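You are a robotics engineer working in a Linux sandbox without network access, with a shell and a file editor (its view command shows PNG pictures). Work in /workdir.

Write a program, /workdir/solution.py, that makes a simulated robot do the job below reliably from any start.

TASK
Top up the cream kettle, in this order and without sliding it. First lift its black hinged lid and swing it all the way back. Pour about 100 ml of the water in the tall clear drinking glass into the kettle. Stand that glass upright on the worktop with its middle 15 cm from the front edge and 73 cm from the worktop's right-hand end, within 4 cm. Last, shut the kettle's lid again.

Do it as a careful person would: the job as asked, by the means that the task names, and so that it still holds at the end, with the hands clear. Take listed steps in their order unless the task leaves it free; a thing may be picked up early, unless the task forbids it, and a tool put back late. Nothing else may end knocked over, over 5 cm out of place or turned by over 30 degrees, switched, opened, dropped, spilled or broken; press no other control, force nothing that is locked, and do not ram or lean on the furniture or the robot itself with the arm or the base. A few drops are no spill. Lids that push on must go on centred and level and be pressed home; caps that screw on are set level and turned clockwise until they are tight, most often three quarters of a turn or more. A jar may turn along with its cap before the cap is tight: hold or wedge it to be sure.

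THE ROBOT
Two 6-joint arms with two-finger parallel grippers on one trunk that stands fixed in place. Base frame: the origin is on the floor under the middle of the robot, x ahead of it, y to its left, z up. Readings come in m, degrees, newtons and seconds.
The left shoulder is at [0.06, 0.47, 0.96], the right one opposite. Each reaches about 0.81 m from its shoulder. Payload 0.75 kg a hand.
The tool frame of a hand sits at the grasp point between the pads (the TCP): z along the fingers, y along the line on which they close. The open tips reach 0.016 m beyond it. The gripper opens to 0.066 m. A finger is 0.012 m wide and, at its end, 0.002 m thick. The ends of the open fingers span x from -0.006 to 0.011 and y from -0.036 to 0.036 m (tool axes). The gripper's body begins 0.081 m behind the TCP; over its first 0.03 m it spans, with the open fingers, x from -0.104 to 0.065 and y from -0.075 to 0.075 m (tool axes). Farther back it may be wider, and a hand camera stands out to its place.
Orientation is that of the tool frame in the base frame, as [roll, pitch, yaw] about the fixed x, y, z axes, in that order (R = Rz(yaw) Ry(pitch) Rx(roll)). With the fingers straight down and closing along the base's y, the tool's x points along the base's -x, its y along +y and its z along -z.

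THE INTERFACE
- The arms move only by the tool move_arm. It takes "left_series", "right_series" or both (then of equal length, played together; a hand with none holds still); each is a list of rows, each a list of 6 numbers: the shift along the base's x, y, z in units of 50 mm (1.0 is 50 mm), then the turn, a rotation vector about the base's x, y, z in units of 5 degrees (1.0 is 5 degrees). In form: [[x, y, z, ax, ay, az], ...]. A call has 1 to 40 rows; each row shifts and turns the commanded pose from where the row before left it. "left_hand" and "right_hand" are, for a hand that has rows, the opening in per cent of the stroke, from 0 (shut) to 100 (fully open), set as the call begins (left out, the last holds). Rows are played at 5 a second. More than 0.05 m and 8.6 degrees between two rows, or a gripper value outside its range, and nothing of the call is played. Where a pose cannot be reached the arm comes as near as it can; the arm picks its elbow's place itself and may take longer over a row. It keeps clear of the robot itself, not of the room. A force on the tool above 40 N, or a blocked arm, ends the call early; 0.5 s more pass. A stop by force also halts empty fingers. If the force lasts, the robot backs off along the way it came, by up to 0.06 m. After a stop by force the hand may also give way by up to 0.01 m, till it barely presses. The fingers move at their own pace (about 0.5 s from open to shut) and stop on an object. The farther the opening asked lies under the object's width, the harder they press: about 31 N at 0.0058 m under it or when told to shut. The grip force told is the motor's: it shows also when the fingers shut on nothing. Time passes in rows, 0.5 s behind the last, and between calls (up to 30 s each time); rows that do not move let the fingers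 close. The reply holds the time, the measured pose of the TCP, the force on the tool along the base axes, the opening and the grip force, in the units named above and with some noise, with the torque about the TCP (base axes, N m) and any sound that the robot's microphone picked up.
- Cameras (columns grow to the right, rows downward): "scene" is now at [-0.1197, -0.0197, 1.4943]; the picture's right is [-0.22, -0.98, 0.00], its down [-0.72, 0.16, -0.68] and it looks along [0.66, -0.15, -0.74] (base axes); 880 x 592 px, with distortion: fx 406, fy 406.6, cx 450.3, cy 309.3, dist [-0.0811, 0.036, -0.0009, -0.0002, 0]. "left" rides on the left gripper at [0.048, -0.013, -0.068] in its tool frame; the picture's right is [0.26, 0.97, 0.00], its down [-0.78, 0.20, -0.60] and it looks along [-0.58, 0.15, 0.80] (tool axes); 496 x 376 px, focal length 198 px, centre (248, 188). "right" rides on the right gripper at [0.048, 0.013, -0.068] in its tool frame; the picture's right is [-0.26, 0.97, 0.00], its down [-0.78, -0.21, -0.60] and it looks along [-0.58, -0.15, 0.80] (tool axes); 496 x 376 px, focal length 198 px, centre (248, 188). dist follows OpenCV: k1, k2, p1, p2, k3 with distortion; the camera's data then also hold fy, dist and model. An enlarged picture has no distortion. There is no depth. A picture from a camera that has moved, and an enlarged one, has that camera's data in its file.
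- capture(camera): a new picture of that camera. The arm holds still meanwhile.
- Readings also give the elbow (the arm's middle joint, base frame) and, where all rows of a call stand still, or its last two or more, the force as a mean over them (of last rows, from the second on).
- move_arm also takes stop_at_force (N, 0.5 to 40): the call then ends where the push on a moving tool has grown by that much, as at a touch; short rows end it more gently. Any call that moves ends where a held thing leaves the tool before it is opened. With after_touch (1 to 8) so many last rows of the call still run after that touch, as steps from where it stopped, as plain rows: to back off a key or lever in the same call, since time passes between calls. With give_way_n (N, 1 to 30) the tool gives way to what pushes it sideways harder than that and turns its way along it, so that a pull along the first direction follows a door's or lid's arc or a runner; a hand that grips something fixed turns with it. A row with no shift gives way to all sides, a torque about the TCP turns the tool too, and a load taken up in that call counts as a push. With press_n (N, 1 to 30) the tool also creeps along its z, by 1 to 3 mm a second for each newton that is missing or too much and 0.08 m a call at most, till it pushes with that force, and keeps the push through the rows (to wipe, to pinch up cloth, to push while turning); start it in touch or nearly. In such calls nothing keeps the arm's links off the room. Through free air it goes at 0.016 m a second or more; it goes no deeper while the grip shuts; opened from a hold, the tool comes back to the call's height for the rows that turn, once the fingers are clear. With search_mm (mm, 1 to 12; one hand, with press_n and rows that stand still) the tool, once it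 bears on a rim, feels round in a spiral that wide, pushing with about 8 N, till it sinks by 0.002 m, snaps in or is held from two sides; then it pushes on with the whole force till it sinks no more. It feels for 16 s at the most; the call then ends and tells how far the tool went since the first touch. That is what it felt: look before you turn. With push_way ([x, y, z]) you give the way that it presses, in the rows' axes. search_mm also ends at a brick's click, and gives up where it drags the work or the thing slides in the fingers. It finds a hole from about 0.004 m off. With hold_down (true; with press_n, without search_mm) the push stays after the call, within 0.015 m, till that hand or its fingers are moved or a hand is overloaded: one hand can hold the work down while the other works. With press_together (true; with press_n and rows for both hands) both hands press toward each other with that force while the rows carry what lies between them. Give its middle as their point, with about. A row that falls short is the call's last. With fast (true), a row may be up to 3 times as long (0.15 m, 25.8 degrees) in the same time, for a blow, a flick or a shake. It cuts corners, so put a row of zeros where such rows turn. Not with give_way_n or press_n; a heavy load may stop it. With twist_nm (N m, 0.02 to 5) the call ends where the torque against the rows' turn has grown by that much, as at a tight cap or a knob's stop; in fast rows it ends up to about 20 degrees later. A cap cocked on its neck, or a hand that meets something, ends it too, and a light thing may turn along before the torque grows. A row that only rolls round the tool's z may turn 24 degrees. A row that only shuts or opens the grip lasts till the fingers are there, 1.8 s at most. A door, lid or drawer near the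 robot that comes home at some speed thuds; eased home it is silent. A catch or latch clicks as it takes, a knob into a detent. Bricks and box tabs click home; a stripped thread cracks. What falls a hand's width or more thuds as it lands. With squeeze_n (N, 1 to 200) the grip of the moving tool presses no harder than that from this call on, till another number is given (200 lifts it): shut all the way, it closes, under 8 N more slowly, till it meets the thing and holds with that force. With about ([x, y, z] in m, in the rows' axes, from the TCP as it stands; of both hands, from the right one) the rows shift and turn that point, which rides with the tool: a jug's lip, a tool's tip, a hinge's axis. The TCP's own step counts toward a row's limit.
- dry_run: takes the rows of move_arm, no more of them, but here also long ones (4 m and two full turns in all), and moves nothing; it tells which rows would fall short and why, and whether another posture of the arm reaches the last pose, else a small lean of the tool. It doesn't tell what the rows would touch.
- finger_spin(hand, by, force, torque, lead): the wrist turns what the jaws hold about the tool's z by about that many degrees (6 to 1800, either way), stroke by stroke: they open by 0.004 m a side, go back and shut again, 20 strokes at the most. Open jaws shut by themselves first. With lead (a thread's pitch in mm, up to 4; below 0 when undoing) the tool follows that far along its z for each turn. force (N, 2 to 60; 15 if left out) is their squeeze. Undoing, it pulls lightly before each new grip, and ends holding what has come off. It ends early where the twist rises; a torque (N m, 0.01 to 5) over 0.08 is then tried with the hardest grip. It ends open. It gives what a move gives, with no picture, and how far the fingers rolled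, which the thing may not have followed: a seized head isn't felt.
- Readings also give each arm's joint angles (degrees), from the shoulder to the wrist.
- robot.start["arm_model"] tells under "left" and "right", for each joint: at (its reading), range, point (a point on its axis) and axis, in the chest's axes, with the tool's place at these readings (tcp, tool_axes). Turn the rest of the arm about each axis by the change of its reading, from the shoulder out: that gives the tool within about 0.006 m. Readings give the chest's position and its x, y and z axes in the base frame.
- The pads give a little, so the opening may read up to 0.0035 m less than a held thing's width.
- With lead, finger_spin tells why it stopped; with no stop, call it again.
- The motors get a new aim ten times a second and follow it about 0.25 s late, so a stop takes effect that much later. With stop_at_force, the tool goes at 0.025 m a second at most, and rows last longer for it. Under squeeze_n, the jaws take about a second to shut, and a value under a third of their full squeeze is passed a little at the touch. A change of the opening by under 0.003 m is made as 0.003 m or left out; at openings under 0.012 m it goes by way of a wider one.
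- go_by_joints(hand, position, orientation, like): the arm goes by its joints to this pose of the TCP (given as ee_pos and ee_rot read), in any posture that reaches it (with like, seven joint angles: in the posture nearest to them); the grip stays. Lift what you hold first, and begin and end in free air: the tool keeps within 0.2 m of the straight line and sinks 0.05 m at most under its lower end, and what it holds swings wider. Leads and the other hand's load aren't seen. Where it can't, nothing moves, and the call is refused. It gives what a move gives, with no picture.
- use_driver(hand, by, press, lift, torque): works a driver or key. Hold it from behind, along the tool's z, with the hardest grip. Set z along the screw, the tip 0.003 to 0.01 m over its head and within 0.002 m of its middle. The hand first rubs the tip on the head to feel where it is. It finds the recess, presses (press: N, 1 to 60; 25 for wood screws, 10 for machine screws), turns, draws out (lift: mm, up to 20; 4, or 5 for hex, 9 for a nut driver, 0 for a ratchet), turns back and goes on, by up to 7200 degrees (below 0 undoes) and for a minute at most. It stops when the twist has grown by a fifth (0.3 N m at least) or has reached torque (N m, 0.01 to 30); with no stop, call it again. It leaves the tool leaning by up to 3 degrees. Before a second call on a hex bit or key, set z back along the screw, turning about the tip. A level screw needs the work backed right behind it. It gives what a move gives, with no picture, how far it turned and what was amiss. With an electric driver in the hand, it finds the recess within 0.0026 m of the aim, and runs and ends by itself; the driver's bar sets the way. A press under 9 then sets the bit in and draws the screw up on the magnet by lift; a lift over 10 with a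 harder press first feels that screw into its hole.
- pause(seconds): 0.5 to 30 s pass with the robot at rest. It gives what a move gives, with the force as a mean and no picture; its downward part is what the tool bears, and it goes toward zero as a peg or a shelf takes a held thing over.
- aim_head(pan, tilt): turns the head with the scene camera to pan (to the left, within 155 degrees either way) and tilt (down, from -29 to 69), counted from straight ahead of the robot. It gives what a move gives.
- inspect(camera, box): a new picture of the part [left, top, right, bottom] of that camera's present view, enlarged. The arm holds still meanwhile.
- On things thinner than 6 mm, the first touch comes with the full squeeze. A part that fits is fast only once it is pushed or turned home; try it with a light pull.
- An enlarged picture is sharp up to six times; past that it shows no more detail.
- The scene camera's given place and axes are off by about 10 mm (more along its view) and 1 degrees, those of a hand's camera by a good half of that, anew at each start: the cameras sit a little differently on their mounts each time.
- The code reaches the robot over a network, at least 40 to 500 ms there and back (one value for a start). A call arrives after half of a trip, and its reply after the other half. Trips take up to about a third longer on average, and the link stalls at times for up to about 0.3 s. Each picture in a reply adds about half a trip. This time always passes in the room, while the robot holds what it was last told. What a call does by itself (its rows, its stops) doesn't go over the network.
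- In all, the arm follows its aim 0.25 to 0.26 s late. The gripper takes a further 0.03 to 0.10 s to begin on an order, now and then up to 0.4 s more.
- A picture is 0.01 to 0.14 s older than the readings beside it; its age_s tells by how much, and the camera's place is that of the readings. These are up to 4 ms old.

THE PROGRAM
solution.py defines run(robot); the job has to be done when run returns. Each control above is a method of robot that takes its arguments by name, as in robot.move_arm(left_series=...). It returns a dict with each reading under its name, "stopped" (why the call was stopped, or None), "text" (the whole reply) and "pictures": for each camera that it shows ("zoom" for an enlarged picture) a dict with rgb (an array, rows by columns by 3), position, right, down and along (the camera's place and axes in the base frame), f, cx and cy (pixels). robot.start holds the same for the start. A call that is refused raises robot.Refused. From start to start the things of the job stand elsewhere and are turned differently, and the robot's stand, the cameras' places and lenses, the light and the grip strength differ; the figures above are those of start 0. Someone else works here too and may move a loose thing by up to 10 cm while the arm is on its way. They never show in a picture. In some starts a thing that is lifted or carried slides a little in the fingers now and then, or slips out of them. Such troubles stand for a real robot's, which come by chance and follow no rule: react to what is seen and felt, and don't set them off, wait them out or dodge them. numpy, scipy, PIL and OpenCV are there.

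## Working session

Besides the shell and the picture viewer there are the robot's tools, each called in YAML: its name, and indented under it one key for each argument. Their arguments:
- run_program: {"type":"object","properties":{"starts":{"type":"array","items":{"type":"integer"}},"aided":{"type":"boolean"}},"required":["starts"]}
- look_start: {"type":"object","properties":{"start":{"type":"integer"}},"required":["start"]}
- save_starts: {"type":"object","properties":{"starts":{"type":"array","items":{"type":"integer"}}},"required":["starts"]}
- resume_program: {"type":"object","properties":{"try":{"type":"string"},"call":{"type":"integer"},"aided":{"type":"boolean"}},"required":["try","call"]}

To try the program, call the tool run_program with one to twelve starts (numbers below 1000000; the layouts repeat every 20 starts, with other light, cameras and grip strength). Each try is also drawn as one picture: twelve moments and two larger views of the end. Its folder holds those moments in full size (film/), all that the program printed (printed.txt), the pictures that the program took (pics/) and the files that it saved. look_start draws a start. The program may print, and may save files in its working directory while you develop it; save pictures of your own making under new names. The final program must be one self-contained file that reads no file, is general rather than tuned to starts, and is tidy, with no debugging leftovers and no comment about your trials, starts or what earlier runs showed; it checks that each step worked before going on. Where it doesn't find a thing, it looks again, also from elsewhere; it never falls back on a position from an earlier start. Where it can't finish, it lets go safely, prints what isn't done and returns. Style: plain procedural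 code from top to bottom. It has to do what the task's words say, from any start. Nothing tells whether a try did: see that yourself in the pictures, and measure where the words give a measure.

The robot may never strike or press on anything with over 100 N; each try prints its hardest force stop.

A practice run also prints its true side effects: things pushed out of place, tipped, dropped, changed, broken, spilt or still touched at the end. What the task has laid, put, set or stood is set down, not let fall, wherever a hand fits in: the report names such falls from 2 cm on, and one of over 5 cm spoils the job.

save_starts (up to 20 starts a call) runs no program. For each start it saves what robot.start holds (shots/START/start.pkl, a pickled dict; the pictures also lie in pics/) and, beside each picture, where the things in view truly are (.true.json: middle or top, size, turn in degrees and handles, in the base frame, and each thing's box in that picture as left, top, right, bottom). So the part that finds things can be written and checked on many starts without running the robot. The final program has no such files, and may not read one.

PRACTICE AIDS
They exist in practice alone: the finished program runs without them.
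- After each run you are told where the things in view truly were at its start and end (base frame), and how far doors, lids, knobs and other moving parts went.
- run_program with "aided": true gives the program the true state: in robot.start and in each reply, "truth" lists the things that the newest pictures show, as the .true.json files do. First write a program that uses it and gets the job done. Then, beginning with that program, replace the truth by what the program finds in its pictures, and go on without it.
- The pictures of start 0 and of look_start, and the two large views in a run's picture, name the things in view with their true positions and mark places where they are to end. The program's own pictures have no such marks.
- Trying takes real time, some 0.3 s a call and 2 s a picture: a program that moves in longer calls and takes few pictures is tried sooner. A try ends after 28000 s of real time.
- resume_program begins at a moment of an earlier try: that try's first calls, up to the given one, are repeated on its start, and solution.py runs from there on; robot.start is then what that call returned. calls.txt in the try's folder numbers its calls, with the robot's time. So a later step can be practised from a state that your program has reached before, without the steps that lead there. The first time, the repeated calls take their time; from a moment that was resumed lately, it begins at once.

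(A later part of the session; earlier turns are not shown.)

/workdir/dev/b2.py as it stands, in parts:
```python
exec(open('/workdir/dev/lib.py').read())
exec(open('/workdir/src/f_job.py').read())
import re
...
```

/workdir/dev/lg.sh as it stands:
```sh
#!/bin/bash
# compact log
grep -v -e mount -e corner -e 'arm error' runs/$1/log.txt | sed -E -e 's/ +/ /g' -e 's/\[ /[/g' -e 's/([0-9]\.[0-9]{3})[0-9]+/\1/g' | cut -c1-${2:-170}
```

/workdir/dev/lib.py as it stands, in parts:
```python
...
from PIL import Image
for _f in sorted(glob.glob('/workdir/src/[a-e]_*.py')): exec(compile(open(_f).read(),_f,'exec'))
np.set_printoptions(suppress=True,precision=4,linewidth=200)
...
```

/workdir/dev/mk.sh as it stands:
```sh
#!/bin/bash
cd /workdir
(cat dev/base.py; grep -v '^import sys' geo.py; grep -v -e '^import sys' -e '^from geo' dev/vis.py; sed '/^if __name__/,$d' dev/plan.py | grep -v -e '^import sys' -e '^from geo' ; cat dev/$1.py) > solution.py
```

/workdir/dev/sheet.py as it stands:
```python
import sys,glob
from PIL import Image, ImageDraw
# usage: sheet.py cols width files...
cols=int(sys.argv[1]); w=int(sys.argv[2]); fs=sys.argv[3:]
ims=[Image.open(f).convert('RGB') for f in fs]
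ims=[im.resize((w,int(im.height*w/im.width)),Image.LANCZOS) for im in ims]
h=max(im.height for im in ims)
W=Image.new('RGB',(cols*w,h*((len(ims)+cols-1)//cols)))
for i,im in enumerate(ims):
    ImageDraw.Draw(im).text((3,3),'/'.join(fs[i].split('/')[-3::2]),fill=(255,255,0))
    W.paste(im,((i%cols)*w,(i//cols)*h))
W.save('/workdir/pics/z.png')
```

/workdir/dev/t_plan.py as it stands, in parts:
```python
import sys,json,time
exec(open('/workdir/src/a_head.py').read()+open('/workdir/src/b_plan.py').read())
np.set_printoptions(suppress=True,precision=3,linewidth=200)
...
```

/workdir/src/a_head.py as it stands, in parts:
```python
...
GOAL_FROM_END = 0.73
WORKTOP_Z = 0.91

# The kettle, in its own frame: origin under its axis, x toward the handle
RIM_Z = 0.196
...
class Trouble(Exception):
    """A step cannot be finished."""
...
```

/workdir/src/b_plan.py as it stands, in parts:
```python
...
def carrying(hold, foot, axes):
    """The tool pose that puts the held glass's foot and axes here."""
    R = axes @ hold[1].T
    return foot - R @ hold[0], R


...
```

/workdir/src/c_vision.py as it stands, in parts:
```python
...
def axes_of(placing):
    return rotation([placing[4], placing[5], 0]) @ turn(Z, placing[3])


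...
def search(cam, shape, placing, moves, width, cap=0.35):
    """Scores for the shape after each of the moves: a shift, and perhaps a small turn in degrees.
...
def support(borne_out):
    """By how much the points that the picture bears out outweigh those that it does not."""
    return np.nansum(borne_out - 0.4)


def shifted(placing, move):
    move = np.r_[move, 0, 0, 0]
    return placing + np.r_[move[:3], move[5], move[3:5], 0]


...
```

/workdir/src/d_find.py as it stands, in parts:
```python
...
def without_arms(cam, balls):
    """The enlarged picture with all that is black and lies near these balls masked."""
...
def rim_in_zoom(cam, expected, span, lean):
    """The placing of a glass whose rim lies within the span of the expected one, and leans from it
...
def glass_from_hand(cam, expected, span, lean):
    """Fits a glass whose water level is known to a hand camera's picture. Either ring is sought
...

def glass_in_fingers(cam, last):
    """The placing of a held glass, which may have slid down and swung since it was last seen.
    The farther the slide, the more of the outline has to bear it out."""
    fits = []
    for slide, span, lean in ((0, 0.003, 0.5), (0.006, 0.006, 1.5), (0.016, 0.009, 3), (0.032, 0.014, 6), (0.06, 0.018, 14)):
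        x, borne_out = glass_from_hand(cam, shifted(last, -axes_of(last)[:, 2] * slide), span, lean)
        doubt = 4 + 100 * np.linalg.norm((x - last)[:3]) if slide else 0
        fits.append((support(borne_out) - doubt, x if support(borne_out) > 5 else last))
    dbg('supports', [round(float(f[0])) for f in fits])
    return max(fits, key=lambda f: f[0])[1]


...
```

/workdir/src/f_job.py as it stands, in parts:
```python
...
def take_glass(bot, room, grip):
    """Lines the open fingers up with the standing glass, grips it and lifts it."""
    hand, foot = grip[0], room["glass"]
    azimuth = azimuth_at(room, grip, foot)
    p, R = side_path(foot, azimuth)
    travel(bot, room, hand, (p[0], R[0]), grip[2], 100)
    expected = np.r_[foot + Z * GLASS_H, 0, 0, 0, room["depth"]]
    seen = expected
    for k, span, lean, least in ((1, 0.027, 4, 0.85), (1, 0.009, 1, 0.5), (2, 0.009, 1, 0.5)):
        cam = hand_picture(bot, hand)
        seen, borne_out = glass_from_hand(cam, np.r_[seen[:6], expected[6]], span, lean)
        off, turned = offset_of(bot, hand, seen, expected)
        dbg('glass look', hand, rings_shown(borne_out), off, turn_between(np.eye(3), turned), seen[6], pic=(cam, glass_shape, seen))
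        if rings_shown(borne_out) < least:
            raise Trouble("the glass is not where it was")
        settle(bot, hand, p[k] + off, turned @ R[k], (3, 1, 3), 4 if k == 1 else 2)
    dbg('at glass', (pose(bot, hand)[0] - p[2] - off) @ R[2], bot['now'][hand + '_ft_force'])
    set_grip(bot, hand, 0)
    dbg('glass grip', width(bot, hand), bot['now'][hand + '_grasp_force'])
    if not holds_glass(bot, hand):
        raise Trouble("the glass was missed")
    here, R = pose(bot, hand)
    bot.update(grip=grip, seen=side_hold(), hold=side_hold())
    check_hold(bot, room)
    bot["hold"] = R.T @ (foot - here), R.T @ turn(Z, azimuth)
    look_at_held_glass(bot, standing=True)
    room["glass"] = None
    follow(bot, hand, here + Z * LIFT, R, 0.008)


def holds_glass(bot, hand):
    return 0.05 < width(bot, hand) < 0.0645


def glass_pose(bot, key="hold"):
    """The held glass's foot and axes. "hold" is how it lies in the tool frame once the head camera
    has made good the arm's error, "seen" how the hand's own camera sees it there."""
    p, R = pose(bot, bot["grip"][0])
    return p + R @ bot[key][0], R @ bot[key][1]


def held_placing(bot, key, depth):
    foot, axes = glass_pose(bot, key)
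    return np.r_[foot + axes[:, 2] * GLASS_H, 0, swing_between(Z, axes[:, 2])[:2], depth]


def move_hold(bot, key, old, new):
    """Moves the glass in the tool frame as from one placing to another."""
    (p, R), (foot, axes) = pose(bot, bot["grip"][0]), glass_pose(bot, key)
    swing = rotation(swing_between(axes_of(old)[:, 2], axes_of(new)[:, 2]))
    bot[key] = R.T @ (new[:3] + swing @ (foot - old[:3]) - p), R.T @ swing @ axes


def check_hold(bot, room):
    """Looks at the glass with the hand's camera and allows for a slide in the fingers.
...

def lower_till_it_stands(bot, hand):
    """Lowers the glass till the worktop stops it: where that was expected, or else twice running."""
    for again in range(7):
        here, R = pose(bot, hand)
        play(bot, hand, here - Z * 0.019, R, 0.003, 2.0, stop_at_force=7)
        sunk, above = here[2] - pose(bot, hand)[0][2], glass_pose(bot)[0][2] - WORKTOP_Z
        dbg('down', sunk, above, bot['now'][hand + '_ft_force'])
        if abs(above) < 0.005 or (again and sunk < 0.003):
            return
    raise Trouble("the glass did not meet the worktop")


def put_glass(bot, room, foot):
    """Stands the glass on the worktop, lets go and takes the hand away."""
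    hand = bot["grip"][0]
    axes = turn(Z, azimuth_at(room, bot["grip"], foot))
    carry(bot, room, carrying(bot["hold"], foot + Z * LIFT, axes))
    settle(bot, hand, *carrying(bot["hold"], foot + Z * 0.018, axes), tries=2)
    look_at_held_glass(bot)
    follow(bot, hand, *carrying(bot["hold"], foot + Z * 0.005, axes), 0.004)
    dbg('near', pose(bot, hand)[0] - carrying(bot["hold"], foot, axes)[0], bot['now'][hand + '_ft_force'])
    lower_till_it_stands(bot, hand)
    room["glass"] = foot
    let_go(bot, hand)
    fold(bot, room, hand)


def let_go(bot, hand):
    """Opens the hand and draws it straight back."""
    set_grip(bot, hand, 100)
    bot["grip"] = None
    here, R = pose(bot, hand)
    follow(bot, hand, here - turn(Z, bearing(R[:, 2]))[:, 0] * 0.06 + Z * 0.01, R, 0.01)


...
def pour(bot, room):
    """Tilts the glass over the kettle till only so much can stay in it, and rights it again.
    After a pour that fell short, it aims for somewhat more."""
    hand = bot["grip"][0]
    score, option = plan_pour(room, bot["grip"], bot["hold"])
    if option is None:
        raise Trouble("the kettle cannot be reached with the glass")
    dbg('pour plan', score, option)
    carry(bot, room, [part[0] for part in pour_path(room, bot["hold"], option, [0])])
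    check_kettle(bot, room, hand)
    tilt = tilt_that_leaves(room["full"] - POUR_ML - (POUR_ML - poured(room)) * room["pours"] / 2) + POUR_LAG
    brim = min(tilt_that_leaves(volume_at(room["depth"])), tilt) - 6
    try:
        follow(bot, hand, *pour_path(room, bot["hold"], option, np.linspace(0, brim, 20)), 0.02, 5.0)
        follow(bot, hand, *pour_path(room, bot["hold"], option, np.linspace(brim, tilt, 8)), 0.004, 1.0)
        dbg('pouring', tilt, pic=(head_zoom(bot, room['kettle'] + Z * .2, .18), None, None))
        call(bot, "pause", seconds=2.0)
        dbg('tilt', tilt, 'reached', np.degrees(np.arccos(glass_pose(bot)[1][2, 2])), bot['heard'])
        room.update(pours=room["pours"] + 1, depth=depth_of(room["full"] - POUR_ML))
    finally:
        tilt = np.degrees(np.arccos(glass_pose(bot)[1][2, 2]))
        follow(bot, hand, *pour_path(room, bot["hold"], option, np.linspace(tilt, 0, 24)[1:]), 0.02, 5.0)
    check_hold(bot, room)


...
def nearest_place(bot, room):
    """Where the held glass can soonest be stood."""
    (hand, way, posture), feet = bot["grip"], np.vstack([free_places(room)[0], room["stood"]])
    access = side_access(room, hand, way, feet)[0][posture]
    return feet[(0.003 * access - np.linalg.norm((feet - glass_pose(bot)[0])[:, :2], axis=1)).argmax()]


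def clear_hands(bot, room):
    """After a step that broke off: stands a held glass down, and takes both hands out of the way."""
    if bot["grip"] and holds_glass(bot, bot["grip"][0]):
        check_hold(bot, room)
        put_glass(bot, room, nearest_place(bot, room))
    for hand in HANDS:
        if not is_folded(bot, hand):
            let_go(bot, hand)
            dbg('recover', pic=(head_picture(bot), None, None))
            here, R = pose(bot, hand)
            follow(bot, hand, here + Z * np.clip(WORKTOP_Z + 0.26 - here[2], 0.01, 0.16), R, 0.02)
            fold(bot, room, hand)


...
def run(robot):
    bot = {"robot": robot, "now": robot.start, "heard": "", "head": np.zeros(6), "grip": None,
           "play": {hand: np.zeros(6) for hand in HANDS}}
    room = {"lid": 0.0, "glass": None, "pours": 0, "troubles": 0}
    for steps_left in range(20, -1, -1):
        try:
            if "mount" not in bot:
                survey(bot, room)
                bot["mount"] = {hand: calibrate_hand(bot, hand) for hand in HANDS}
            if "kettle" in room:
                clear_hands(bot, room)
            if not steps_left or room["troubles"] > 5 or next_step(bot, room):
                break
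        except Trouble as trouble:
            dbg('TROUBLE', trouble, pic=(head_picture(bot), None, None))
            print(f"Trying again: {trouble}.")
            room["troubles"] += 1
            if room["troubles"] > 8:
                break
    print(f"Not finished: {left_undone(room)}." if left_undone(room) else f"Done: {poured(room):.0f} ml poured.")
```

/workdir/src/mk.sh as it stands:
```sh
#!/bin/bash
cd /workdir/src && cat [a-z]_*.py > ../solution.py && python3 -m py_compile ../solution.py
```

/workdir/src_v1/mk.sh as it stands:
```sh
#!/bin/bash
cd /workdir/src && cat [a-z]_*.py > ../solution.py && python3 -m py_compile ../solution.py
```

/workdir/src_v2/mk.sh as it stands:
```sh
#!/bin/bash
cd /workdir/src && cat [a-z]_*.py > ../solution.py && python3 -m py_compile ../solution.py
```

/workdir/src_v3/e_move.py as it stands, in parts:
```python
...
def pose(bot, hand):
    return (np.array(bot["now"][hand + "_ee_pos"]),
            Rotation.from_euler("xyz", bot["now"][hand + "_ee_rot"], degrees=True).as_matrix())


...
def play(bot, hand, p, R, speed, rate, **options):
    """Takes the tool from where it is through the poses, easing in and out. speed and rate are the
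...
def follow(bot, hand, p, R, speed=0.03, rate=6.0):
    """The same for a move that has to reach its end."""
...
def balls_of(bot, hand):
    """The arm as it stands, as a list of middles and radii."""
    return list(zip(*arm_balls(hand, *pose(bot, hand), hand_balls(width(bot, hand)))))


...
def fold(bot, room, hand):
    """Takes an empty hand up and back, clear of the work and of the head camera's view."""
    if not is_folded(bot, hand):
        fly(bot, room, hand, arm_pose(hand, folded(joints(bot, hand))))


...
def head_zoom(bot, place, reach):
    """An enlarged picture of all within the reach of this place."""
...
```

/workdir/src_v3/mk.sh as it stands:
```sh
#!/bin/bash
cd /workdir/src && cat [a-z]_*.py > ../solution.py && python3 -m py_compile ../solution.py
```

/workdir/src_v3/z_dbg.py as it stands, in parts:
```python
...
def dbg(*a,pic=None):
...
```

```bash
cd /workdir && cat > dev/ed.py <<'EOF'
def sub(f,a,b,n=1):
    s=open(f).read(); assert s.count(a)==n,(f,a,s.count(a)); open(f,'w').write(s.replace(a,b))
def swap(f,name,new):
    import re
    s=open(f).read(); i=s.index('\ndef '+name+'(')+1; m=re.search(r'\n\n\n(def |# ---|[A-Z_]+ =)',s[i:]); j=i+m.start()+1 if m else len(s)
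    open(f,'w').write(s[:i]+new.strip('\n')+'\n'+s[j:])
A,B,C,D,E,F=['/workdir/src/'+n for n in ('a_head.py','b_plan.py','c_vision.py','d_find.py','e_move.py','f_job.py')]
EOF
python3 - <<'EOF'
exec(open('/workdir/dev/ed.py').read())
swap(D,'glass_in_fingers','''
def glass_in_fingers(cam, last, pads):
    """The placing of a held glass, which may have slid since it was last seen. It has to lie between
    the pads, and the farther it seems to have gone, the better the picture has to bear that out."""
    fits = []
    for slide, span, lean in ((0, 0.003, 0.5), (0.004, 0.006, 1.5), (0.016, 0.009, 2), (0.032, 0.012, 3), (0.056, 0.015, 4)):
        x, borne_out = glass_from_hand(cam, shifted(last, -axes_of(last)[:, 2] * slide), span, lean)
        doubt, least = (14, 10) if np.linalg.norm((x - last)[:3]) > 0.01 else (4 * bool(slide), 5)
        if not slide or np.linalg.norm(np.cross(pads - x[:3], axes_of(x)[:, 2])) < 0.009:
            fits.append((support(borne_out) - doubt, x if support(borne_out) > least else last))
    dbg('supports', [round(float(f[0])) for f in fits])
    return max(fits, key=lambda f: f[0])[1]
''')
sub(F,'glass_in_fingers(cam, last)','glass_in_fingers(cam, last, pose(bot, hand)[0])')
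sub(F,'''    follow(bot, hand, *carrying(bot["hold"], foot + Z * 0.005, axes), 0.004)
''','''    play(bot, hand, *carrying(bot["hold"], foot + Z * 0.005, axes), 0.004, 2.0, stop_at_force=22)
''')
sub(F,'''    lower_till_it_stands(bot, hand)
    room["glass"] = foot
    let_go(bot, hand)
    fold(bot, room, hand)
''','''    set_down(bot, room)
    fold(bot, room, hand)
''')
swap(F,'lower_till_it_stands','''
def set_down(bot, room):
    """Lowers the glass till the worktop stops it, where that was expected or else twice running, and lets go."""
    hand = bot["grip"][0]
    for again in range(10):
        here, R = pose(bot, hand)
        play(bot, hand, here - Z * 0.019, R, 0.003, 2.0, stop_at_force=7)
        sunk, foot = here[2] - pose(bot, hand)[0][2], glass_pose(bot)[0]
        dbg('down', sunk, foot[2] - WORKTOP_Z, bot['now'][hand + '_ft_force'])
        if abs(foot[2] - WORKTOP_Z) < 0.005 or (again and sunk < 0.003):
            room["glass"] = np.r_[foot[:2], WORKTOP_Z]
            let_go(bot, hand)
            return
    raise Trouble("the glass did not meet the worktop")
''')
sub(F,'''    """After a step that broke off: stands a held glass down, and takes both hands out of the way."""
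    if bot["grip"] and holds_glass(bot, bot["grip"][0]):
        check_hold(bot, room)
        put_glass(bot, room, nearest_place(bot, room))
''','''    """After a step that broke off: stands a held glass down, as a last resort right where it is,
    and takes both hands out of the way."""
    if bot["grip"] and holds_glass(bot, bot["grip"][0]):
        check_hold(bot, room)
        foot = nearest_place(bot, room)
        if room["troubles"] > PATIENCE and np.linalg.norm((glass_pose(bot)[0] - foot)[:2]) < 0.03:
            set_down(bot, room)
        else:
            put_glass(bot, room, foot)
''')
sub(F,'room["troubles"] > 5 or','room["troubles"] > PATIENCE or')
sub(F,'room["troubles"] > 8:','room["troubles"] > PATIENCE + 3:')
sub(A,'''WORKTOP_Z = 0.91
''','''WORKTOP_Z = 0.91
PATIENCE = 7  # steps that may break off before the job is given up
''')
EOF
bash src/mk.sh; sed -n '/^def set_down/,/^def poured/p' src/f_job.py
```

```text
def set_down(bot, room):
    """Lowers the glass till the worktop stops it, where that was expected or else twice running, and lets go."""
    hand = bot["grip"][0]
    for again in range(10):
        here, R = pose(bot, hand)
        play(bot, hand, here - Z * 0.019, R, 0.003, 2.0, stop_at_force=7)
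        sunk, foot = here[2] - pose(bot, hand)[0][2], glass_pose(bot)[0]
        dbg('down', sunk, foot[2] - WORKTOP_Z, bot['now'][hand + '_ft_force'])
        if abs(foot[2] - WORKTOP_Z) < 0.005 or (again and sunk < 0.003):
            room["glass"] = np.r_[foot[:2], WORKTOP_Z]
            let_go(bot, hand)
            return
    raise Trouble("the glass did not meet the worktop")


def put_glass(bot, room, foot):
    """Stands the glass on the worktop, lets go and takes the hand away."""
    hand = bot["grip"][0]
    axes = turn(Z, azimuth_at(room, bot["grip"], foot))
    carry(bot, room, carrying(bot["hold"], foot + Z * LIFT, axes))
    settle(bot, hand, *carrying(bot["hold"], foot + Z * 0.018, axes), tries=2)
    look_at_held_glass(bot)
    play(bot, hand, *carrying(bot["hold"], foot + Z * 0.005, axes), 0.004, 2.0, stop_at_force=22)
    dbg('near', pose(bot, hand)[0] - carrying(bot["hold"], foot, axes)[0], bot['now'][hand + '_ft_force'])
    set_down(bot, room)
    fold(bot, room, hand)


def let_go(bot, hand):
    """Opens the hand and draws it straight back."""
    set_grip(bot, hand, 100)
    bot["grip"] = None
    here, R = pose(bot, hand)
    follow(bot, hand, here - turn(Z, bearing(R[:, 2]))[:, 0] * 0.06 + Z * 0.01, R, 0.01)


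def poured(room):
```

```bash
cd /workdir && python3 - <<'EOF'
exec(open('/workdir/dev/ed.py').read())
swap(F,'look_at_held_glass','''
def look_at_held_glass(bot, lean=2.0, standing=False):
    """Measures with the head camera where the glass is. Its distance follows from its height while
    it stands, and from the place of its axis if it has slid far unnoticed."""
    hand, expected = bot["grip"][0], held_placing(bot, "hold", 0)
    axis = axes_of(expected)[:, 2]
    along = np.outer(axis, axis)
    zoom = without_arms(head_zoom(bot, expected[:3] - axis * 0.04, 0.115), balls_of(bot, hand))
    for span, least, known, keys in ((0.025, 0.55, along * standing, ["hold"]), (0.06, 0.7, np.eye(3) - along, ["hold", "seen"])):
        x, shown = rim_in_zoom(zoom, expected, span, lean)
        sight = x[:3] - zoom["position"]
        x[:3] += sight * ((expected - x)[:3] @ known @ sight) / (sight @ known @ sight + 1e-9)
        dbg('held', hand, span, lean, (x - expected)[:3] * 1000, (x - expected)[4:6], shown, pic=(zoom, rim_shape, x))
        if shown > least:
            for key in keys:
                move_hold(bot, key, expected, x)
            return
''')
sub(F,'look_at_held_glass(bot, standing=True)','look_at_held_glass(bot, lean=0.1, standing=True)')
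sub(F,'''np.linspace(0, brim, 20)), 0.02, 5.0)
''','''np.linspace(0, brim, 20)), 0.02, 5.0)
        look_at_held_glass(bot, lean=0.1)
''')
EOF
bash src/mk.sh
```

```text
(no output)
```

run_program:
  starts: [99,102,104,105,106,107,108,109]

```text
start 99: the program ran to its end; ended at 225 s after 129 calls; force stops 0; side effects: none; picture: runs/024_start99/film.png
truly, at the start (base frame, m): kettle lid middle [0.453, -0.033, 1.109], turned to -0.0 degrees (shut 0.0, open 82.0); tall glass middle [0.463, -0.306, 0.985], turned 67.0 degrees; kettle middle [0.45, -0.061, 1.008], turned -95.0 degrees; deep worktop top [0.72, 0.12, 0.91], turned -90.0 degrees
truly, at the end (base frame, m): kettle lid middle [0.454, -0.035, 1.109], turned to -0.0 degrees (shut 0.0, open 82.0); tall glass middle [0.491, 0.15, 0.985], turned 137.0 degrees; kettle middle [0.451, -0.063, 1.008], turned -96.0 degrees; deep worktop top [0.72, 0.12, 0.91], turned -90.0 degrees
truly, parts that move: kettle lid turns from 0 (shut) to 82 (open) degrees: -0 at the start, -0 to 82 on the way, -0 at the end; kettle switch turns from 0 (shut) to 14 (open) degrees: -0 at the start, -0 to -0 on the way, 0 at the end; tea drawer slides from 0 (shut) to 400 (open) mm: 0 at the start, 0 to 0 on the way, 0 at the end; cutlery drawer slides from 0 (shut) to 400 (open) mm: 0 at the start, 0 to 0 on the way, 0 at the end
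Done: 99 ml poured.

start 102: the program ran to its end; ended at 251 s after 140 calls; force stops 0; side effects: none; picture: runs/024_start102/film.png
truly, at the start (base frame, m): kettle lid middle [0.423, 0.02, 1.109], turned to -0.0 degrees (shut 0.0, open 82.0); tall glass middle [0.411, -0.327, 0.985], turned -132.0 degrees; kettle middle [0.449, 0.008, 1.008], turned -24.0 degrees; deep worktop top [0.62, 0.17, 0.91], turned -90.0 degrees; dirty teaspoon middle [0.55, 0.39, 0.917], turned -78.0 degrees; dirty cereal bowl middle [0.652, 0.532, 0.95], turned -90.0 degrees; dirty side plate middle [0.655, 0.535, 0.92], turned -50.0 degrees; dirty mug middle [0.665, 0.375, 0.957], turned -140.0 degrees; dish towel middle [0.645, -0.322, 0.914], its own corners [[0.511, -0.16, 0.913], [0.521, -0.494, 0.913], [0.779, -0.483, 0.913], [0.767, -0.149, 0.914]], 99% lying open; cutlery drawer middle [0.443, 0.584, 0.748], slid to 0.0 (shut 0.0, open 0.4)
truly, at the end (base frame, m): kettle lid middle [0.424, 0.021, 1.109], turned to -0.0 degrees (shut 0.0, open 82.0); tall glass middle [0.394, 0.202, 0.985], turned -69.0 degrees; kettle middle [0.449, 0.009, 1.008], turned -25.0 degrees; deep worktop top [0.62, 0.17, 0.91], turned -90.0 degrees
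truly, parts that move: kettle lid turns from 0 (shut) to 82 (open) degrees: -0 at the start, -0 to 81.9 on the way, -0 at the end; cutlery drawer slides from 0 (shut) to 400 (open) mm: 0 at the start, 0 to 0 on the way, 0 at the end; kettle switch turns from 0 (shut) to 14 (open) degrees: -0 at the start, -0 to -0 on the way, 0 at the end; tea drawer slides from 0 (shut) to 400 (open) mm: 0 at the start, 0 to 0 on the way, 0 at the end
Done: 88 ml poured.

start 104: the program ran to its end; ended at 319 s after 163 calls; force stops 0; side effects: none; picture: runs/024_start104/film.png
truly, at the start (base frame, m): kettle lid middle [0.361, -0.028, 1.109], turned to -0.0 degrees (shut 0.0, open 82.0); tall glass middle [0.358, -0.194, 0.985], turned -79.0 degrees; kettle middle [0.386, -0.016, 1.008], turned 27.0 degrees; deep worktop top [0.62, 0.17, 0.91], turned -90.0 degrees; dirty teaspoon middle [0.55, 0.39, 0.917], turned -78.0 degrees; dirty cereal bowl middle [0.652, 0.532, 0.95], turned -90.0 degrees; dirty side plate middle [0.655, 0.535, 0.92], turned -50.0 degrees; dirty mug middle [0.665, 0.375, 0.957], turned -140.0 degrees; dish towel middle [0.645, -0.322, 0.914], its own corners [[0.511, -0.16, 0.913], [0.521, -0.494, 0.913], [0.779, -0.483, 0.913], [0.767, -0.149, 0.914]], 99% lying open; cutlery drawer middle [0.443, 0.584, 0.748], slid to 0.0 (shut 0.0, open 0.4)
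truly, at the end (base frame, m): kettle lid middle [0.362, -0.029, 1.109], turned to -0.0 degrees (shut 0.0, open 82.0); tall glass middle [0.391, 0.198, 0.985], turned -27.0 degrees; kettle middle [0.387, -0.017, 1.008], turned 26.0 degrees; deep worktop top [0.62, 0.17, 0.91], turned -90.0 degrees; dirty teaspoon middle [0.55, 0.39, 0.917], turned -78.0 degrees; dirty mug middle [0.665, 0.375, 0.957], turned -140.0 degrees
truly, parts that move: kettle lid turns from 0 (shut) to 82 (open) degrees: -0 at the start, -0 to 82 on the way, -0 at the end; cutlery drawer slides from 0 (shut) to 400 (open) mm: 0 at the start, 0 to 0 on the way, 0 at the end; tea drawer slides from 0 (shut) to 400 (open) mm: 0 at the start, 0 to 0 on the way, 0 at the end; kettle switch turns from 0 (shut) to 14 (open) degrees: 0 at the start, 0 to 0 on the way, 0 at the end
Done: 106 ml poured.

start 105: the program ran to its end; ended at 302 s after 166 calls; force stops 0; side effects: none; picture: runs/024_start105/film.png
truly, at the start (base frame, m): kettle lid middle [0.454, -0.046, 1.109], turned to -0.0 degrees (shut 0.0, open 82.0); tall glass middle [0.421, -0.308, 0.985], turned 40.0 degrees; kettle middle [0.446, -0.073, 1.008], turned -107.0 degrees; deep worktop top [0.67, 0.12, 0.91], turned -90.0 degrees; dirty teaspoon middle [0.6, 0.34, 0.917], turned -78.0 degrees
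truly, at the end (base frame, m): kettle lid middle [0.457, -0.045, 1.109], turned to -0.0 degrees (shut 0.0, open 82.0); tall glass middle [0.447, 0.158, 0.985], turned 115.0 degrees; kettle middle [0.447, -0.072, 1.008], turned -109.0 degrees; deep worktop top [0.67, 0.12, 0.91], turned -90.0 degrees
truly, parts that move: kettle lid turns from 0 (shut) to 82 (open) degrees: -0 at the start, -0 to 82 on the way, -0 at the end; kettle switch turns from 0 (shut) to 14 (open) degrees: -0 at the start, -0 to -0 on the way, 0 at the end; tea drawer slides from 0 (shut) to 400 (open) mm: 0 at the start, 0 to 0 on the way, 0 at the end; cutlery drawer slides from 0 (shut) to 400 (open) mm: 0 at the start, 0 to 0 on the way, 0 at the end
Trying again: the glass has slid in the fingers.
Done: 93 ml poured.

start 106: the program ran to its end; ended at 377 s after 218 calls; force stops 0; side effects: none; picture: runs/024_start106/film.png
truly, at the start (base frame, m): kettle lid middle [0.473, -0.065, 1.109], turned to -0.0 degrees (shut 0.0, open 82.0); tall glass middle [0.509, -0.27, 0.985], turned 173.0 degrees; kettle middle [0.499, -0.056, 1.008], turned 21.0 degrees; deep worktop top [0.72, 0.12, 0.91], turned -90.0 degrees
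truly, at the end (base frame, m): kettle lid middle [0.473, -0.066, 1.109], turned to -0.0 degrees (shut 0.0, open 82.0); tall glass middle [0.491, 0.152, 0.985], turned -150.0 degrees; kettle middle [0.5, -0.056, 1.008], turned 21.0 degrees; deep worktop top [0.72, 0.12, 0.91], turned -90.0 degrees
truly, parts that move: kettle lid turns from 0 (shut) to 82 (open) degrees: -0 at the start, -0 to 82 on the way, -0 at the end; tea drawer slides from 0 (shut) to 400 (open) mm: 0 at the start, 0 to 0 on the way, 0 at the end; kettle switch turns from 0 (shut) to 14 (open) degrees: 0 at the start, 0 to 0 on the way, 0 at the end; cutlery drawer slides from 0 (shut) to 400 (open) mm: 0 at the start, 0 to 0 on the way, 0 at the end
Done: 104 ml poured.

start 107: the program ran to its end; ended at 344 s after 186 calls; force stops 0; side effects: none; picture: runs/024_start107/film.png
truly, at the start (base frame, m): kettle lid middle [0.325, -0.091, 1.109], turned to -0.0 degrees (shut 0.0, open 82.0); tall glass middle [0.369, -0.283, 0.985], turned 127.0 degrees; kettle middle [0.325, -0.063, 1.008], turned 92.0 degrees; deep worktop top [0.62, 0.12, 0.91], turned -90.0 degrees; dirty teaspoon middle [0.55, 0.34, 0.917], turned -78.0 degrees; dirty cereal bowl middle [0.652, 0.482, 0.95], turned -90.0 degrees; dirty side plate middle [0.655, 0.485, 0.92], turned -50.0 degrees; dish towel middle [0.645, -0.372, 0.914], its own corners [[0.511, -0.21, 0.913], [0.521, -0.544, 0.913], [0.779, -0.533, 0.913], [0.767, -0.199, 0.914]], 99% lying open; cutlery drawer middle [0.443, 0.534, 0.748], slid to 0.0 (shut 0.0, open 0.4); dirty mug middle [0.665, 0.325, 0.957], turned -140.0 degrees
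truly, at the end (base frame, m): kettle lid middle [0.326, -0.087, 1.109], turned to -0.0 degrees (shut 0.0, open 82.0); tall glass middle [0.395, 0.149, 0.985], turned 156.0 degrees; kettle middle [0.324, -0.059, 1.008], turned 96.0 degrees; deep worktop top [0.62, 0.12, 0.91], turned -90.0 degrees; dirty cereal bowl middle [0.652, 0.482, 0.95], turned -90.0 degrees; dirty side plate middle [0.655, 0.485, 0.92], turned -50.0 degrees; dirty side plate middle [0.625, 0.695, 0.92], turned -90.0 degrees; dirty teaspoon middle [0.55, 0.34, 0.917], turned -78.0 degrees
truly, parts that move: kettle lid turns from 0 (shut) to 82 (open) degrees: -0 at the start, -0 to 82 on the way, -0 at the end; cutlery drawer slides from 0 (shut) to 400 (open) mm: 0 at the start, 0 to 0 on the way, 0 at the end; kettle switch turns from 0 (shut) to 14 (open) degrees: -0 at the start, -0 to -0 on the way, 0 at the end; tea drawer slides from 0 (shut) to 400 (open) mm: 0 at the start, 0 to 0 on the way, 0 at the end
Trying again: the kettle is not where it was.
Done: 99 ml poured.

start 108: the program ran to its end; ended at 265 s after 146 calls; force stops 0; side effects: none; picture: runs/024_start108/film.png
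truly, at the start (base frame, m): kettle lid middle [0.407, -0.102, 1.109], turned to -0.0 degrees (shut 0.0, open 82.0); tall glass middle [0.474, -0.349, 0.985], turned 32.0 degrees; kettle middle [0.433, -0.093, 1.008], turned 20.0 degrees; deep worktop top [0.67, 0.07, 0.91], turned -90.0 degrees; dirty teaspoon middle [0.6, 0.29, 0.917], turned -78.0 degrees
truly, at the end (base frame, m): kettle lid middle [0.41, -0.103, 1.109], turned to -0.0 degrees (shut 0.0, open 82.0); tall glass middle [0.435, 0.099, 0.985], turned 71.0 degrees; kettle middle [0.436, -0.093, 1.008], turned 22.0 degrees; deep worktop top [0.67, 0.07, 0.91], turned -90.0 degrees
truly, parts that move: kettle lid turns from 0 (shut) to 82 (open) degrees: -0 at the start, -0 to 81.9 on the way, -0 at the end; tea drawer slides from 0 (shut) to 400 (open) mm: 0 at the start, 0 to 0 on the way, 0 at the end; kettle switch turns from 0 (shut) to 14 (open) degrees: 0 at the start, 0 to 0 on the way, 0 at the end
Done: 103 ml poured.

start 109: the program ran to its end; ended at 341 s after 337 calls; force stops 0; side effects: shelf highball glass tipped; spilled 117 ml or g; shelf highball glass is still touched; shelf highball glass was dropped, not set down; something was spilt; picture: runs/024_start109/film.png
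truly, at the start (base frame, m): kettle lid middle [0.352, -0.121, 1.109], turned to -0.0 degrees (shut 0.0, open 82.0); tall glass middle [0.337, -0.304, 0.985], turned 91.0 degrees; kettle middle [0.379, -0.113, 1.008], turned 19.0 degrees; deep worktop top [0.62, 0.12, 0.91], turned -90.0 degrees; dirty teaspoon middle [0.55, 0.34, 0.917], turned -78.0 degrees; dirty cereal bowl middle [0.652, 0.482, 0.95], turned -90.0 degrees; dirty side plate middle [0.655, 0.485, 0.92], turned -50.0 degrees; dish towel middle [0.645, -0.372, 0.914], its own corners [[0.511, -0.21, 0.913], [0.521, -0.544, 0.913], [0.779, -0.533, 0.913], [0.767, -0.199, 0.914]], 99% lying open; cutlery drawer middle [0.443, 0.534, 0.748], slid to 0.0 (shut 0.0, open 0.4); dirty mug middle [0.665, 0.325, 0.957], turned -140.0 degrees
truly, at the end (base frame, m): kettle lid middle [0.399, -0.106, 1.166], turned to 81.8 degrees (shut 0.0, open 82.0); tall glass middle [0.154, -0.128, 0.863], turned 31.0 degrees; kettle middle [0.379, -0.114, 1.008], turned 20.0 degrees; deep worktop top [0.62, 0.12, 0.91], turned -90.0 degrees; kettle switch middle [0.434, -0.197, 0.932], turned to 0.0 degrees (shut 0.0, open 14.0)
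truly, parts that move: kettle lid turns from 0 (shut) to 82 (open) degrees: -0 at the start, -0 to 81.8 on the way, 81.8 at the end; cutlery drawer slides from 0 (shut) to 400 (open) mm: 0 at the start, 0 to 0 on the way, 0 at the end; tea drawer slides from 0 (shut) to 400 (open) mm: 0 at the start, 0 to 0 on the way, 0 at the end; kettle switch turns from 0 (shut) to 14 (open) degrees: 0 at the start, 0 to 0 on the way, 0 at the end
Trying again: the glass has slid in the fingers.
Trying again: the right arm was stopped: stopped in row 9 (right hand): the held thing left the tool; the commanded pose is now the measured one.
Trying again: the glass was not found.
Trying again: the glass was not found.
Trying again: the glass was not found.
Trying again: the glass was not found.
Trying again: the glass was not found.
Trying again: the glass was not found.
Not finished: only 76 ml are poured; the glass is not at its place; the lid is not shut.
```

```bash
cd /workdir; bash dev/lg.sh 024_start109 230 | sed -n '/glass grip/,/glass was not found/p' | grep -v -e ' glass \[' -e 'glass look' | head -70
```

```text
[55] glass grip 0.06 32.1
[56] supports [19, 14, -30, -32, -15]
[56] d12 in fingers right 0 0 [-1.027 -2.618 -0.329 -0.000 0.081 -0.007 1.153] 0.06
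[57] d13 held right 0.025 0.1 [2.947 -1.005 0. ] [-0.003 -0.000] 1.0
[58] pour plan 14.511 [77.616 0.595 9.649 0.001 -0.000 0.072 0.131 0. 0.066]
[58] carry [[0.09, -0.31, 0.03], [0.04, -0.26, 0.04], [0.01, -0.23, 0.07], [-0.01, -0.21, 0.09], [-0.03, -0.2, 0.11], [-0.04, -0.18, 0.13], [-0.05, -0.16, 0.15], [-0.06, -0.13, 0.17]]
[60] supports [-13, -5, -9, -1]
[60] d14 in fingers right 0 0 [-2.332 3.462 -40.749 0. 2.271 -2.120 -0.861] 0.061
[61] d15 TROUBLE the glass has slid in the fingers
[62] supports [9, 6, 8, -23]
[62] d16 in fingers right 0 0 [-0.803 -0.147 -0.315 0.000 -0.216 -0.013 1.351] 0.061
[62] carry [[0.05, -0.25, 0.0], [0.05, -0.25, 0.01], [0.05, -0.25, 0.01], [0.05, -0.25, 0.01], [0.05, -0.25, 0.02], [0.05, -0.25, 0.02], [0.05, -0.25, 0.02], [0.05, -0.25, 0.03]]
[64] supports [8, 5, -16, -17]
[64] d17 in fingers right 0 0 [0.319 -0.377 0.667 0.000 -0.142 -0.180 1.057] 0.061
[65] d18 held right 0.025 2.0 [2.240 -1.265 2.862] [-0.529 0.261] 0.905
[67] d19 held right 0.025 2.0 [-0.350 -0.283 -0.313 ] [-0.076 -0.328] 1.0
[68] near [-0.001 -0.000 0.005] [0.9, -2.1, 2.6]
[69] STOPPED move_arm stopped in row 7 (right hand): the force on the tool changed by as much as was asked; the commanded pose now lies on the row's line, as far along as the tool got
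[69] down 0.002 0.003 [1.7, 0.0, -4.2]
[74] d20 kettle [0.350 -0.124 1.105 20.295 0.037 0.081 80.851] 0.794
[76] STEP poured 1.139 lid 81 to goal [-0.084 -0.430 0. ]
[76] carry plan ('right', 1, 1) 15.375 pour 15.375 [0.316 -0.29 0.91 ] 18.051 18.051
[85] glass grip 0.06 32.5
[86] supports [12, 7, -14]
[86] d25 in fingers right 0 0 [1.137 -1.013 1.138 -0.000 0.031 0.013 -0.832] 0.06
[87] d26 held right 0.025 0.1 [2.367 -0.596 0. ] [-0.003 -0.001] 1.0
[88] pour plan 13.828 [77.765 0.905 8.571 0.003 -0.001 0.071 0. 0.014 0.14 ]
[88] carry [[0.06, -0.28, 0.03], [0.07, -0.27, 0.09], [0.07, -0.26, 0.14], [0.06, -0.26, 0.17], [0.05, -0.25, 0.2], [0.05, -0.23, 0.22], [0.06, -0.2, 0.24], [0.06, -0.16, 0.25]]
[90] supports [9, 8, -10, -12]
[90] d27 in fingers right 0 0 [0.195 2.220 0.005 -0.000 0.112 0.058 -0.589] 0.06
[92] supports [20, 11, -11, -8]
[92] d28 in fingers right 0 0 [0.120 0.695 0.576 0.000 -0.352 0.029 0.807] 0.06
[94] supports [8, 10, -21, -7]
[94] d29 in fingers right 0 0 [1.259 3.070 0.193 0.000 0.014 0.945 -0.316] 0.06
[96] supports [13, 12, -17, -23]
[96] d30 in fingers right 0 0 [0.397 -0.131 -0.218 0. 0.065 0.133 0.002] 0.06
[97] d31 held right 0.025 2.0 [0.629 -1.967 2.569] [-0.542 -0.349] 0.711
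[98] d32 kettle check [-0.000 -0.000 0. -0.344 0.203 0.073 -0.283] 0.728 0.405
[100] d33 held right 0.025 0.1 [-7.258 2.864 -11.436 ] [-0.000 -0.001] 0.378
[100] d34 held right 0.06 0.1 [-58.780 -24.442 -28.419] [0.000 0. ] 0.517
[102] d35 pouring 76.559
[103] tilt 76.559 reached 76.56 
[105] supports [5, 10, -20, -22]
[105] d36 in fingers right 0 0 [-2.673 3.702 -0.414 0.000 1.227 -0.417 -0.869] 0.06
[105] carry plan ('right', 1, 1) 9.485 pour -inf [0.316 -0.29 0.91 ] 18.051 18.051
[105] carry [[0.06, -0.13, 0.26], [0.06, -0.2, 0.24], [0.05, -0.23, 0.23], [0.05, -0.23, 0.22], [0.05, -0.24, 0.21], [0.06, -0.25, 0.19], [0.06, -0.27, 0.14], [0.07, -0.29, 0.07]]
[107] supports [7, 1, -12, -11]
[107] d37 in fingers right 0 0 [-0.096 0.104 0.072 0.000 -0.089 0.197 -0.143] 0.06
[109] supports [11, 8, -17, -28]
[109] d38 in fingers right 0 0 [0.096 0.048 -0.248 -0.000 0.064 -0.093 -0.741 ] 0.06
[111] supports [7, 1, -15, -12, -24]
[111] d39 in fingers right 0 0 [0.195 0.353 0.177 0.000 0.089 0.037 -0.233] 0.06
[113] supports [-1, -12, -28, -12, -30]
[113] d40 in fingers right 0 0 [0. 0. 0. 0. 0. 0. 0.] 0.06
[114] d41 held right 0.025 2.0 [-3.469 -3.911 -0.978] [-1.067 -0.287] 1.0
[116] d42 held right 0.025 2.0 [0.352 -0.209 0.469 ] [-0.365 0.185] 0.955
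[117] near [-0.000 -0.000 0.003] [1.1, 2.4, 3.9]
[118] STOPPED move_arm stopped in row 6 (right hand): the force on the tool changed by as much as was asked; the commanded pose now lies on the row's line, as far along as the tool got
[118] down 0.002 0.002 [1.1, 2.6, -1.9]
[123] d43 kettle [0.350 -0.124 1.105 20.302 0.040 0.080 80.877] 0.788
[125] STEP poured 75.833 lid 81 to goal [-0.072 -0.439 0. ]
[125] carry plan ('right', 1, 1) 16.001 pour 16.001 [0.316 -0.29 0.91 ] 18.051 18.051
[139] glass grip 0.058 33.4
[140] supports [3, 4, -4, -37]
[140] d48 in fingers right 0 0 [-3.030 -5.538 -0.420 -0.000 -0.507 0.280 0.539] 0.058
[141] d49 held right 0.025 0.1 [0.081 -0.394 0. ] [-0.002 -0.001] 0.885
[142] pour plan 14.273 [80.811 0.476 10.388 0.005 0.000 0.071 0.125 0.044 0.055]
[142] carry [[0.08, -0.29, 0.03], [0.06, -0.27, 0.04], [0.04, -0.26, 0.05], [0.02, -0.24, 0.07], [0.0, -0.23, 0.09], [-0.02, -0.22, 0.11], [-0.04, -0.2, 0.13], [-0.06, -0.18, 0.16]]
[144] supports [7, 5, -21, -27, -22]
[144] d50 in fingers right 0 0 [-1.261 -0.467 -0.871 -0.000 -0.032 0.051 -0.258] 0.058
```

```bash
cd /workdir && for r in runs/024*; do echo $r $(grep -B1 pouring $r/log.txt | grep held | cut -d' ' -f3- | tr -s ' ' | cut -c1-100); done; cat dev/p1.py | head -30; python3 dev/p1.py 'runs/02[34]*'
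```

```text
runs/024_start102 held right 0.06 0.1 [ 65.5652 -54.5399 30.7745] [-0.0021 -0.003 ] 0.304
runs/024_start104 held right 0.06 0.1 [22.1133 37.0015 12.8171] [-0.0006 -0.001 ] 0.25
runs/024_start105 held left 0.06 0.1 [ 8.7933 8.5758 -8.5481] [0.0004 0.0012] 0.478
runs/024_start106 held right 0.06 0.1 [62.858 40.8912 36.7419] [0.0003 0.0018] 0.354 held right 0.06 0.1 [64.5738 40.6535 35.5576] [-0.0002 0.0017] 0.438
runs/024_start107 held right 0.025 0.1 [1.1156 2.8236 0.8777] [ 0. -0.0001] 0.645
runs/024_start108 held right 0.06 0.1 [ 44.3048 -33.4552 36.5278] [-0.0009 -0.0018] 0.354
runs/024_start109 held right 0.06 0.1 [-58.7806 -24.4423 -28.4193] [0.0003 0. ] 0.517
runs/024_start99 held right 0.025 0.1 [ 7.2686 -20.6819 9.8282] [ 0.0008 -0.0004] 0.552
exec(open('dev/lib.py').read())
import re
for f in sorted(glob.glob(sys.argv[1]+'/log.txt')):
    vol=None;out=[];hand=''
    for l in open(f):
        m=re.search(r'd\d+ glass \[.*\] \S+ \S+ ([0-9.]+)$',l)
        if m and 'look' not in l:
            vol=float(m[1])
            if out and out[-1][0]=='t': out.append(f'STAND {vol:.0f} lag {last-tilt_that_leaves(vol):.1f}')
        m=re.search(r'held (\w+)',l)
        if m: hand=m[1]
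        m=re.search(r'tilt (\S+) reached (\S+)',l)
        if m: last=float(m[2]); out.append(f't{last:.1f}({hand[0]},from {vol:.0f})')
        m=re.search(r'level (\S+) likely (\S+) seen (\S+)',l)
        if m and float(m[1])>.45: out[-1]+=f'[hand lag {last-tilt_that_leaves(float(m[3])):.1f}]'
    if out: print(f[5:-8],*out)
023_start100 t76.9(r,from 191) STAND 91 lag 0.4
023_start101 t79.0(l,from 175) STAND 81 lag 1.4
023_start103 t74.7(r,from 202) STAND 120 lag 1.4 t77.0(r,from 120) STAND 95 lag 1.0
023_start96 t78.1(l,from 189) STAND 89 lag 1.5
023_start97 t79.4(r,from 169) STAND 74 lag 1.1
023_start98 t79.7(r,from 165) STAND 66 lag 0.5
023_start99 t80.3(r,from 164) STAND 219 lag 19.1
024_start102 t79.8(r,from 164) STAND 78 lag 2.0
024_start104 t81.5(r,from 155) STAND 53 lag 0.7
024_start105 t78.5(l,from 178) STAND 85 lag 1.5
024_start106 t78.6(r,from 175) STAND 92 lag 2.3 t79.9(r,from 92) STAND 72 lag 1.4
024_start107 t77.4(r,from 189) STAND 93 lag 1.2
024_start108 t80.4(r,from 161) STAND 60 lag 0.5
024_start109 t76.6(r,from 194) STAND 119 lag 3.2
024_start99 t80.0(r,from 164) STAND 65 lag 0.7
```

```bash
cd /workdir && bash dev/lg.sh 024_start109 200 | sed -n '/^\[144\]/,/glass was not found/p' | grep -v -e ' glass \[' -e 'glass look' | head -20; python3 dev/sheet.py 4 400 $(for r in 102 104 105 106 107 108 109 99; do grep 'held .* 0.025 0.1' runs/024_start$r/log.txt | grep -v ' 0\.  *\] ' | grep -v -e '0\. *\] \[' | head -1 | awk -v r=$r '{print "runs/024_start" r "/" $2 "_held.jpg"}'; done)
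```

```text
[144] supports [7, 5, -21, -27, -22]
[144] d50 in fingers right 0 0 [-1.261 -0.467 -0.871 -0.000 -0.032 0.051 -0.258] 0.058
[145] STOPPED move_arm stopped in row 9 (right hand): the held thing left the tool; the commanded pose is now the measured one
[146] d51 TROUBLE the right arm was stopped: stopped in row 9 (right hand): the held thing left the tool; the commanded pose is now the measured one
[149] d52 recover
[153] d53 kettle [0.350 -0.124 1.105 20.267 0.022 0.085 80.891] 0.794
[182] d69 TROUBLE the glass was not found
```

View /workdir/pics/z.png

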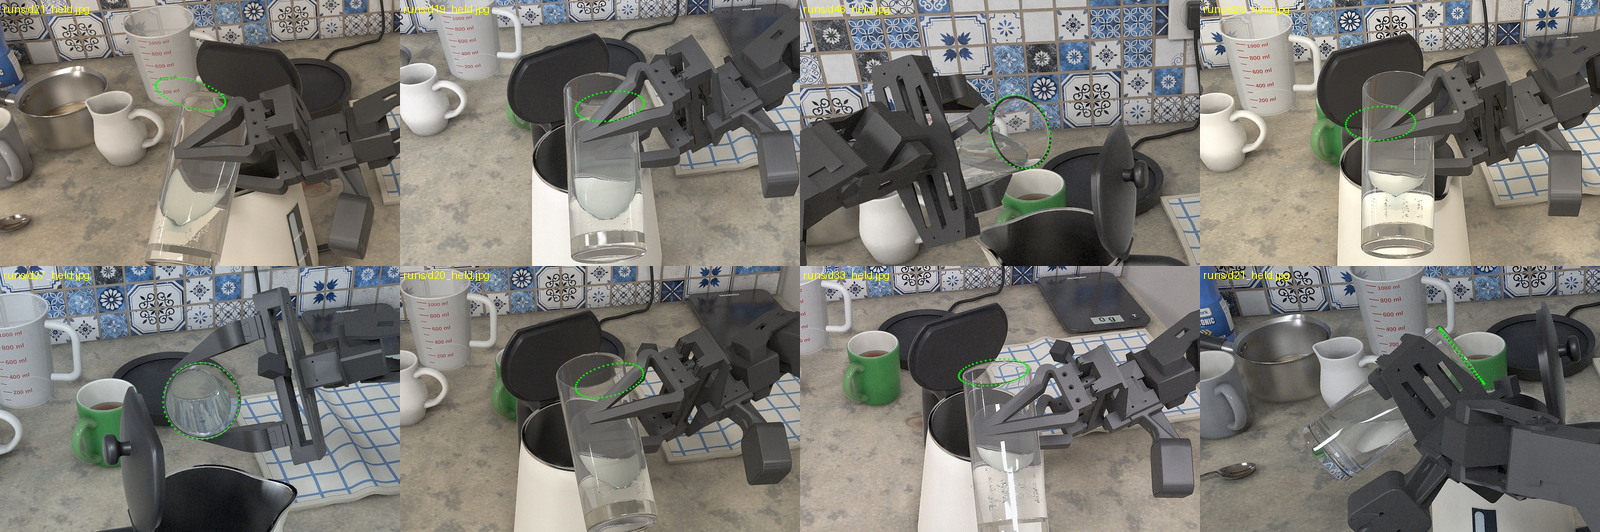

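```bash
cd /workdir && head -3 runs/024_start104/calls.txt | cut -c1-200; sed -n 54,112p runs/024_start104/calls.txt | cut -c1-60 | awk '{printf "%s | ", $0} NR%3==0{print ""}'; grep -h '] tilt' runs/02[234]*/log.txt | awk '{printf "%.1f ", $5-$3}'; bash dev/lg.sh 024_start105 150 | grep -B4 -A4 TROUB
```

```text
1 1.6 s aim_head
2 1.9 s capture
3 3.8 s aim_head
54 105.1 s inspect | 55 107.5 s move_arm | 56 111.0 s move_arm | 
57 111.3 s capture | 58 115.5 s move_arm | 59 115.8 s capture | 
60 119.9 s move_arm | 61 120.2 s capture | 62 122.3 s inspect | 
63 122.8 s inspect | 64 127.8 s move_arm | 65 128.0 s inspect | 
66 134.2 s move_arm | 67 134.4 s inspect | 68 137.3 s pause | 
69 142.5 s move_arm | 70 142.8 s capture | 71 148.2 s move_arm | 
72 148.5 s capture | 73 153.0 s move_arm | 74 153.3 s capture | 
75 157.6 s move_arm | 76 157.9 s capture | 77 159.6 s inspect | 
78 161.4 s move_arm | 79 161.6 s inspect | 80 164.0 s move_arm | 
81 166.1 s move_arm | 82 167.9 s move_arm | 83 170.7 s move_arm | 
84 175.3 s move_arm | 85 175.6 s capture | 86 176.1 s inspect | 
87 177.5 s capture | 88 178.3 s inspect | 89 180.3 s move_arm | 
90 184.0 s go_by_joints | 91 189.0 s move_arm | 92 189.3 s capture | 
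93 193.1 s move_arm | 94 193.3 s capture | 95 195.0 s move_arm | 
96 195.3 s capture | 97 197.9 s move_arm | 98 199.6 s move_arm | 
99 199.9 s capture | 100 201.3 s inspect | 101 203.7 s move_arm | 
102 207.7 s move_arm | 103 207.9 s capture | 104 211.9 s move_arm | 
105 212.2 s capture | 106 215.9 s move_arm | 107 216.2 s capture | 
108 220.1 s move_arm | 109 220.4 s capture | 110 224.3 s move_arm | 
111 224.6 s capture | 112 226.0 s inspect | -0.3 0.0 0.7 0.1 0.2 0.0 0.5 0.0 -0.1 0.3 -1.1 0.2 1.0 -0.1 -0.2 0.3 -0.2 0.4 0.1 -0.3 0.1 0.1 0.1 0.0 0.0 [94] pour plan 12.673 [-61.516 0.786 15.930 0.003 -0.002 0.077 0.093 0.047 0.068]
[94] carry [[0.09, 0.09, 0.03], [0.14, 0.11, 0.04], [0.17, 0.12, 0.05], [0.18, 0.12, 0.07], [0.19, 0.12, 0.09], [0.21, 0.12, 0.11], [0.22, 0.12, 0.14]
[96] supports [-12, -23, 2, 1, -12]
[96] d29 in fingers left 0 0 [2.563 0.241 -25.674 -0.000 -1.171 0.080 -0.107] 0.062
[97] d30 TROUBLE the glass has slid in the fingers
[98] supports [15, 12, -17, -24]
[98] d31 in fingers left 0 0 [0.569 -0.102 0.481 -0.000 -0.084 0.020 -0.006] 0.062
[98] carry [[0.17, 0.12, 0.02], [0.18, 0.12, 0.02], [0.19, 0.12, 0.03], [0.19, 0.12, 0.03], [0.19, 0.11, 0.03], [0.2, 0.11, 0.03], [0.21, 0.11, 0.03],
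[100] supports [16, 20, 13]
```

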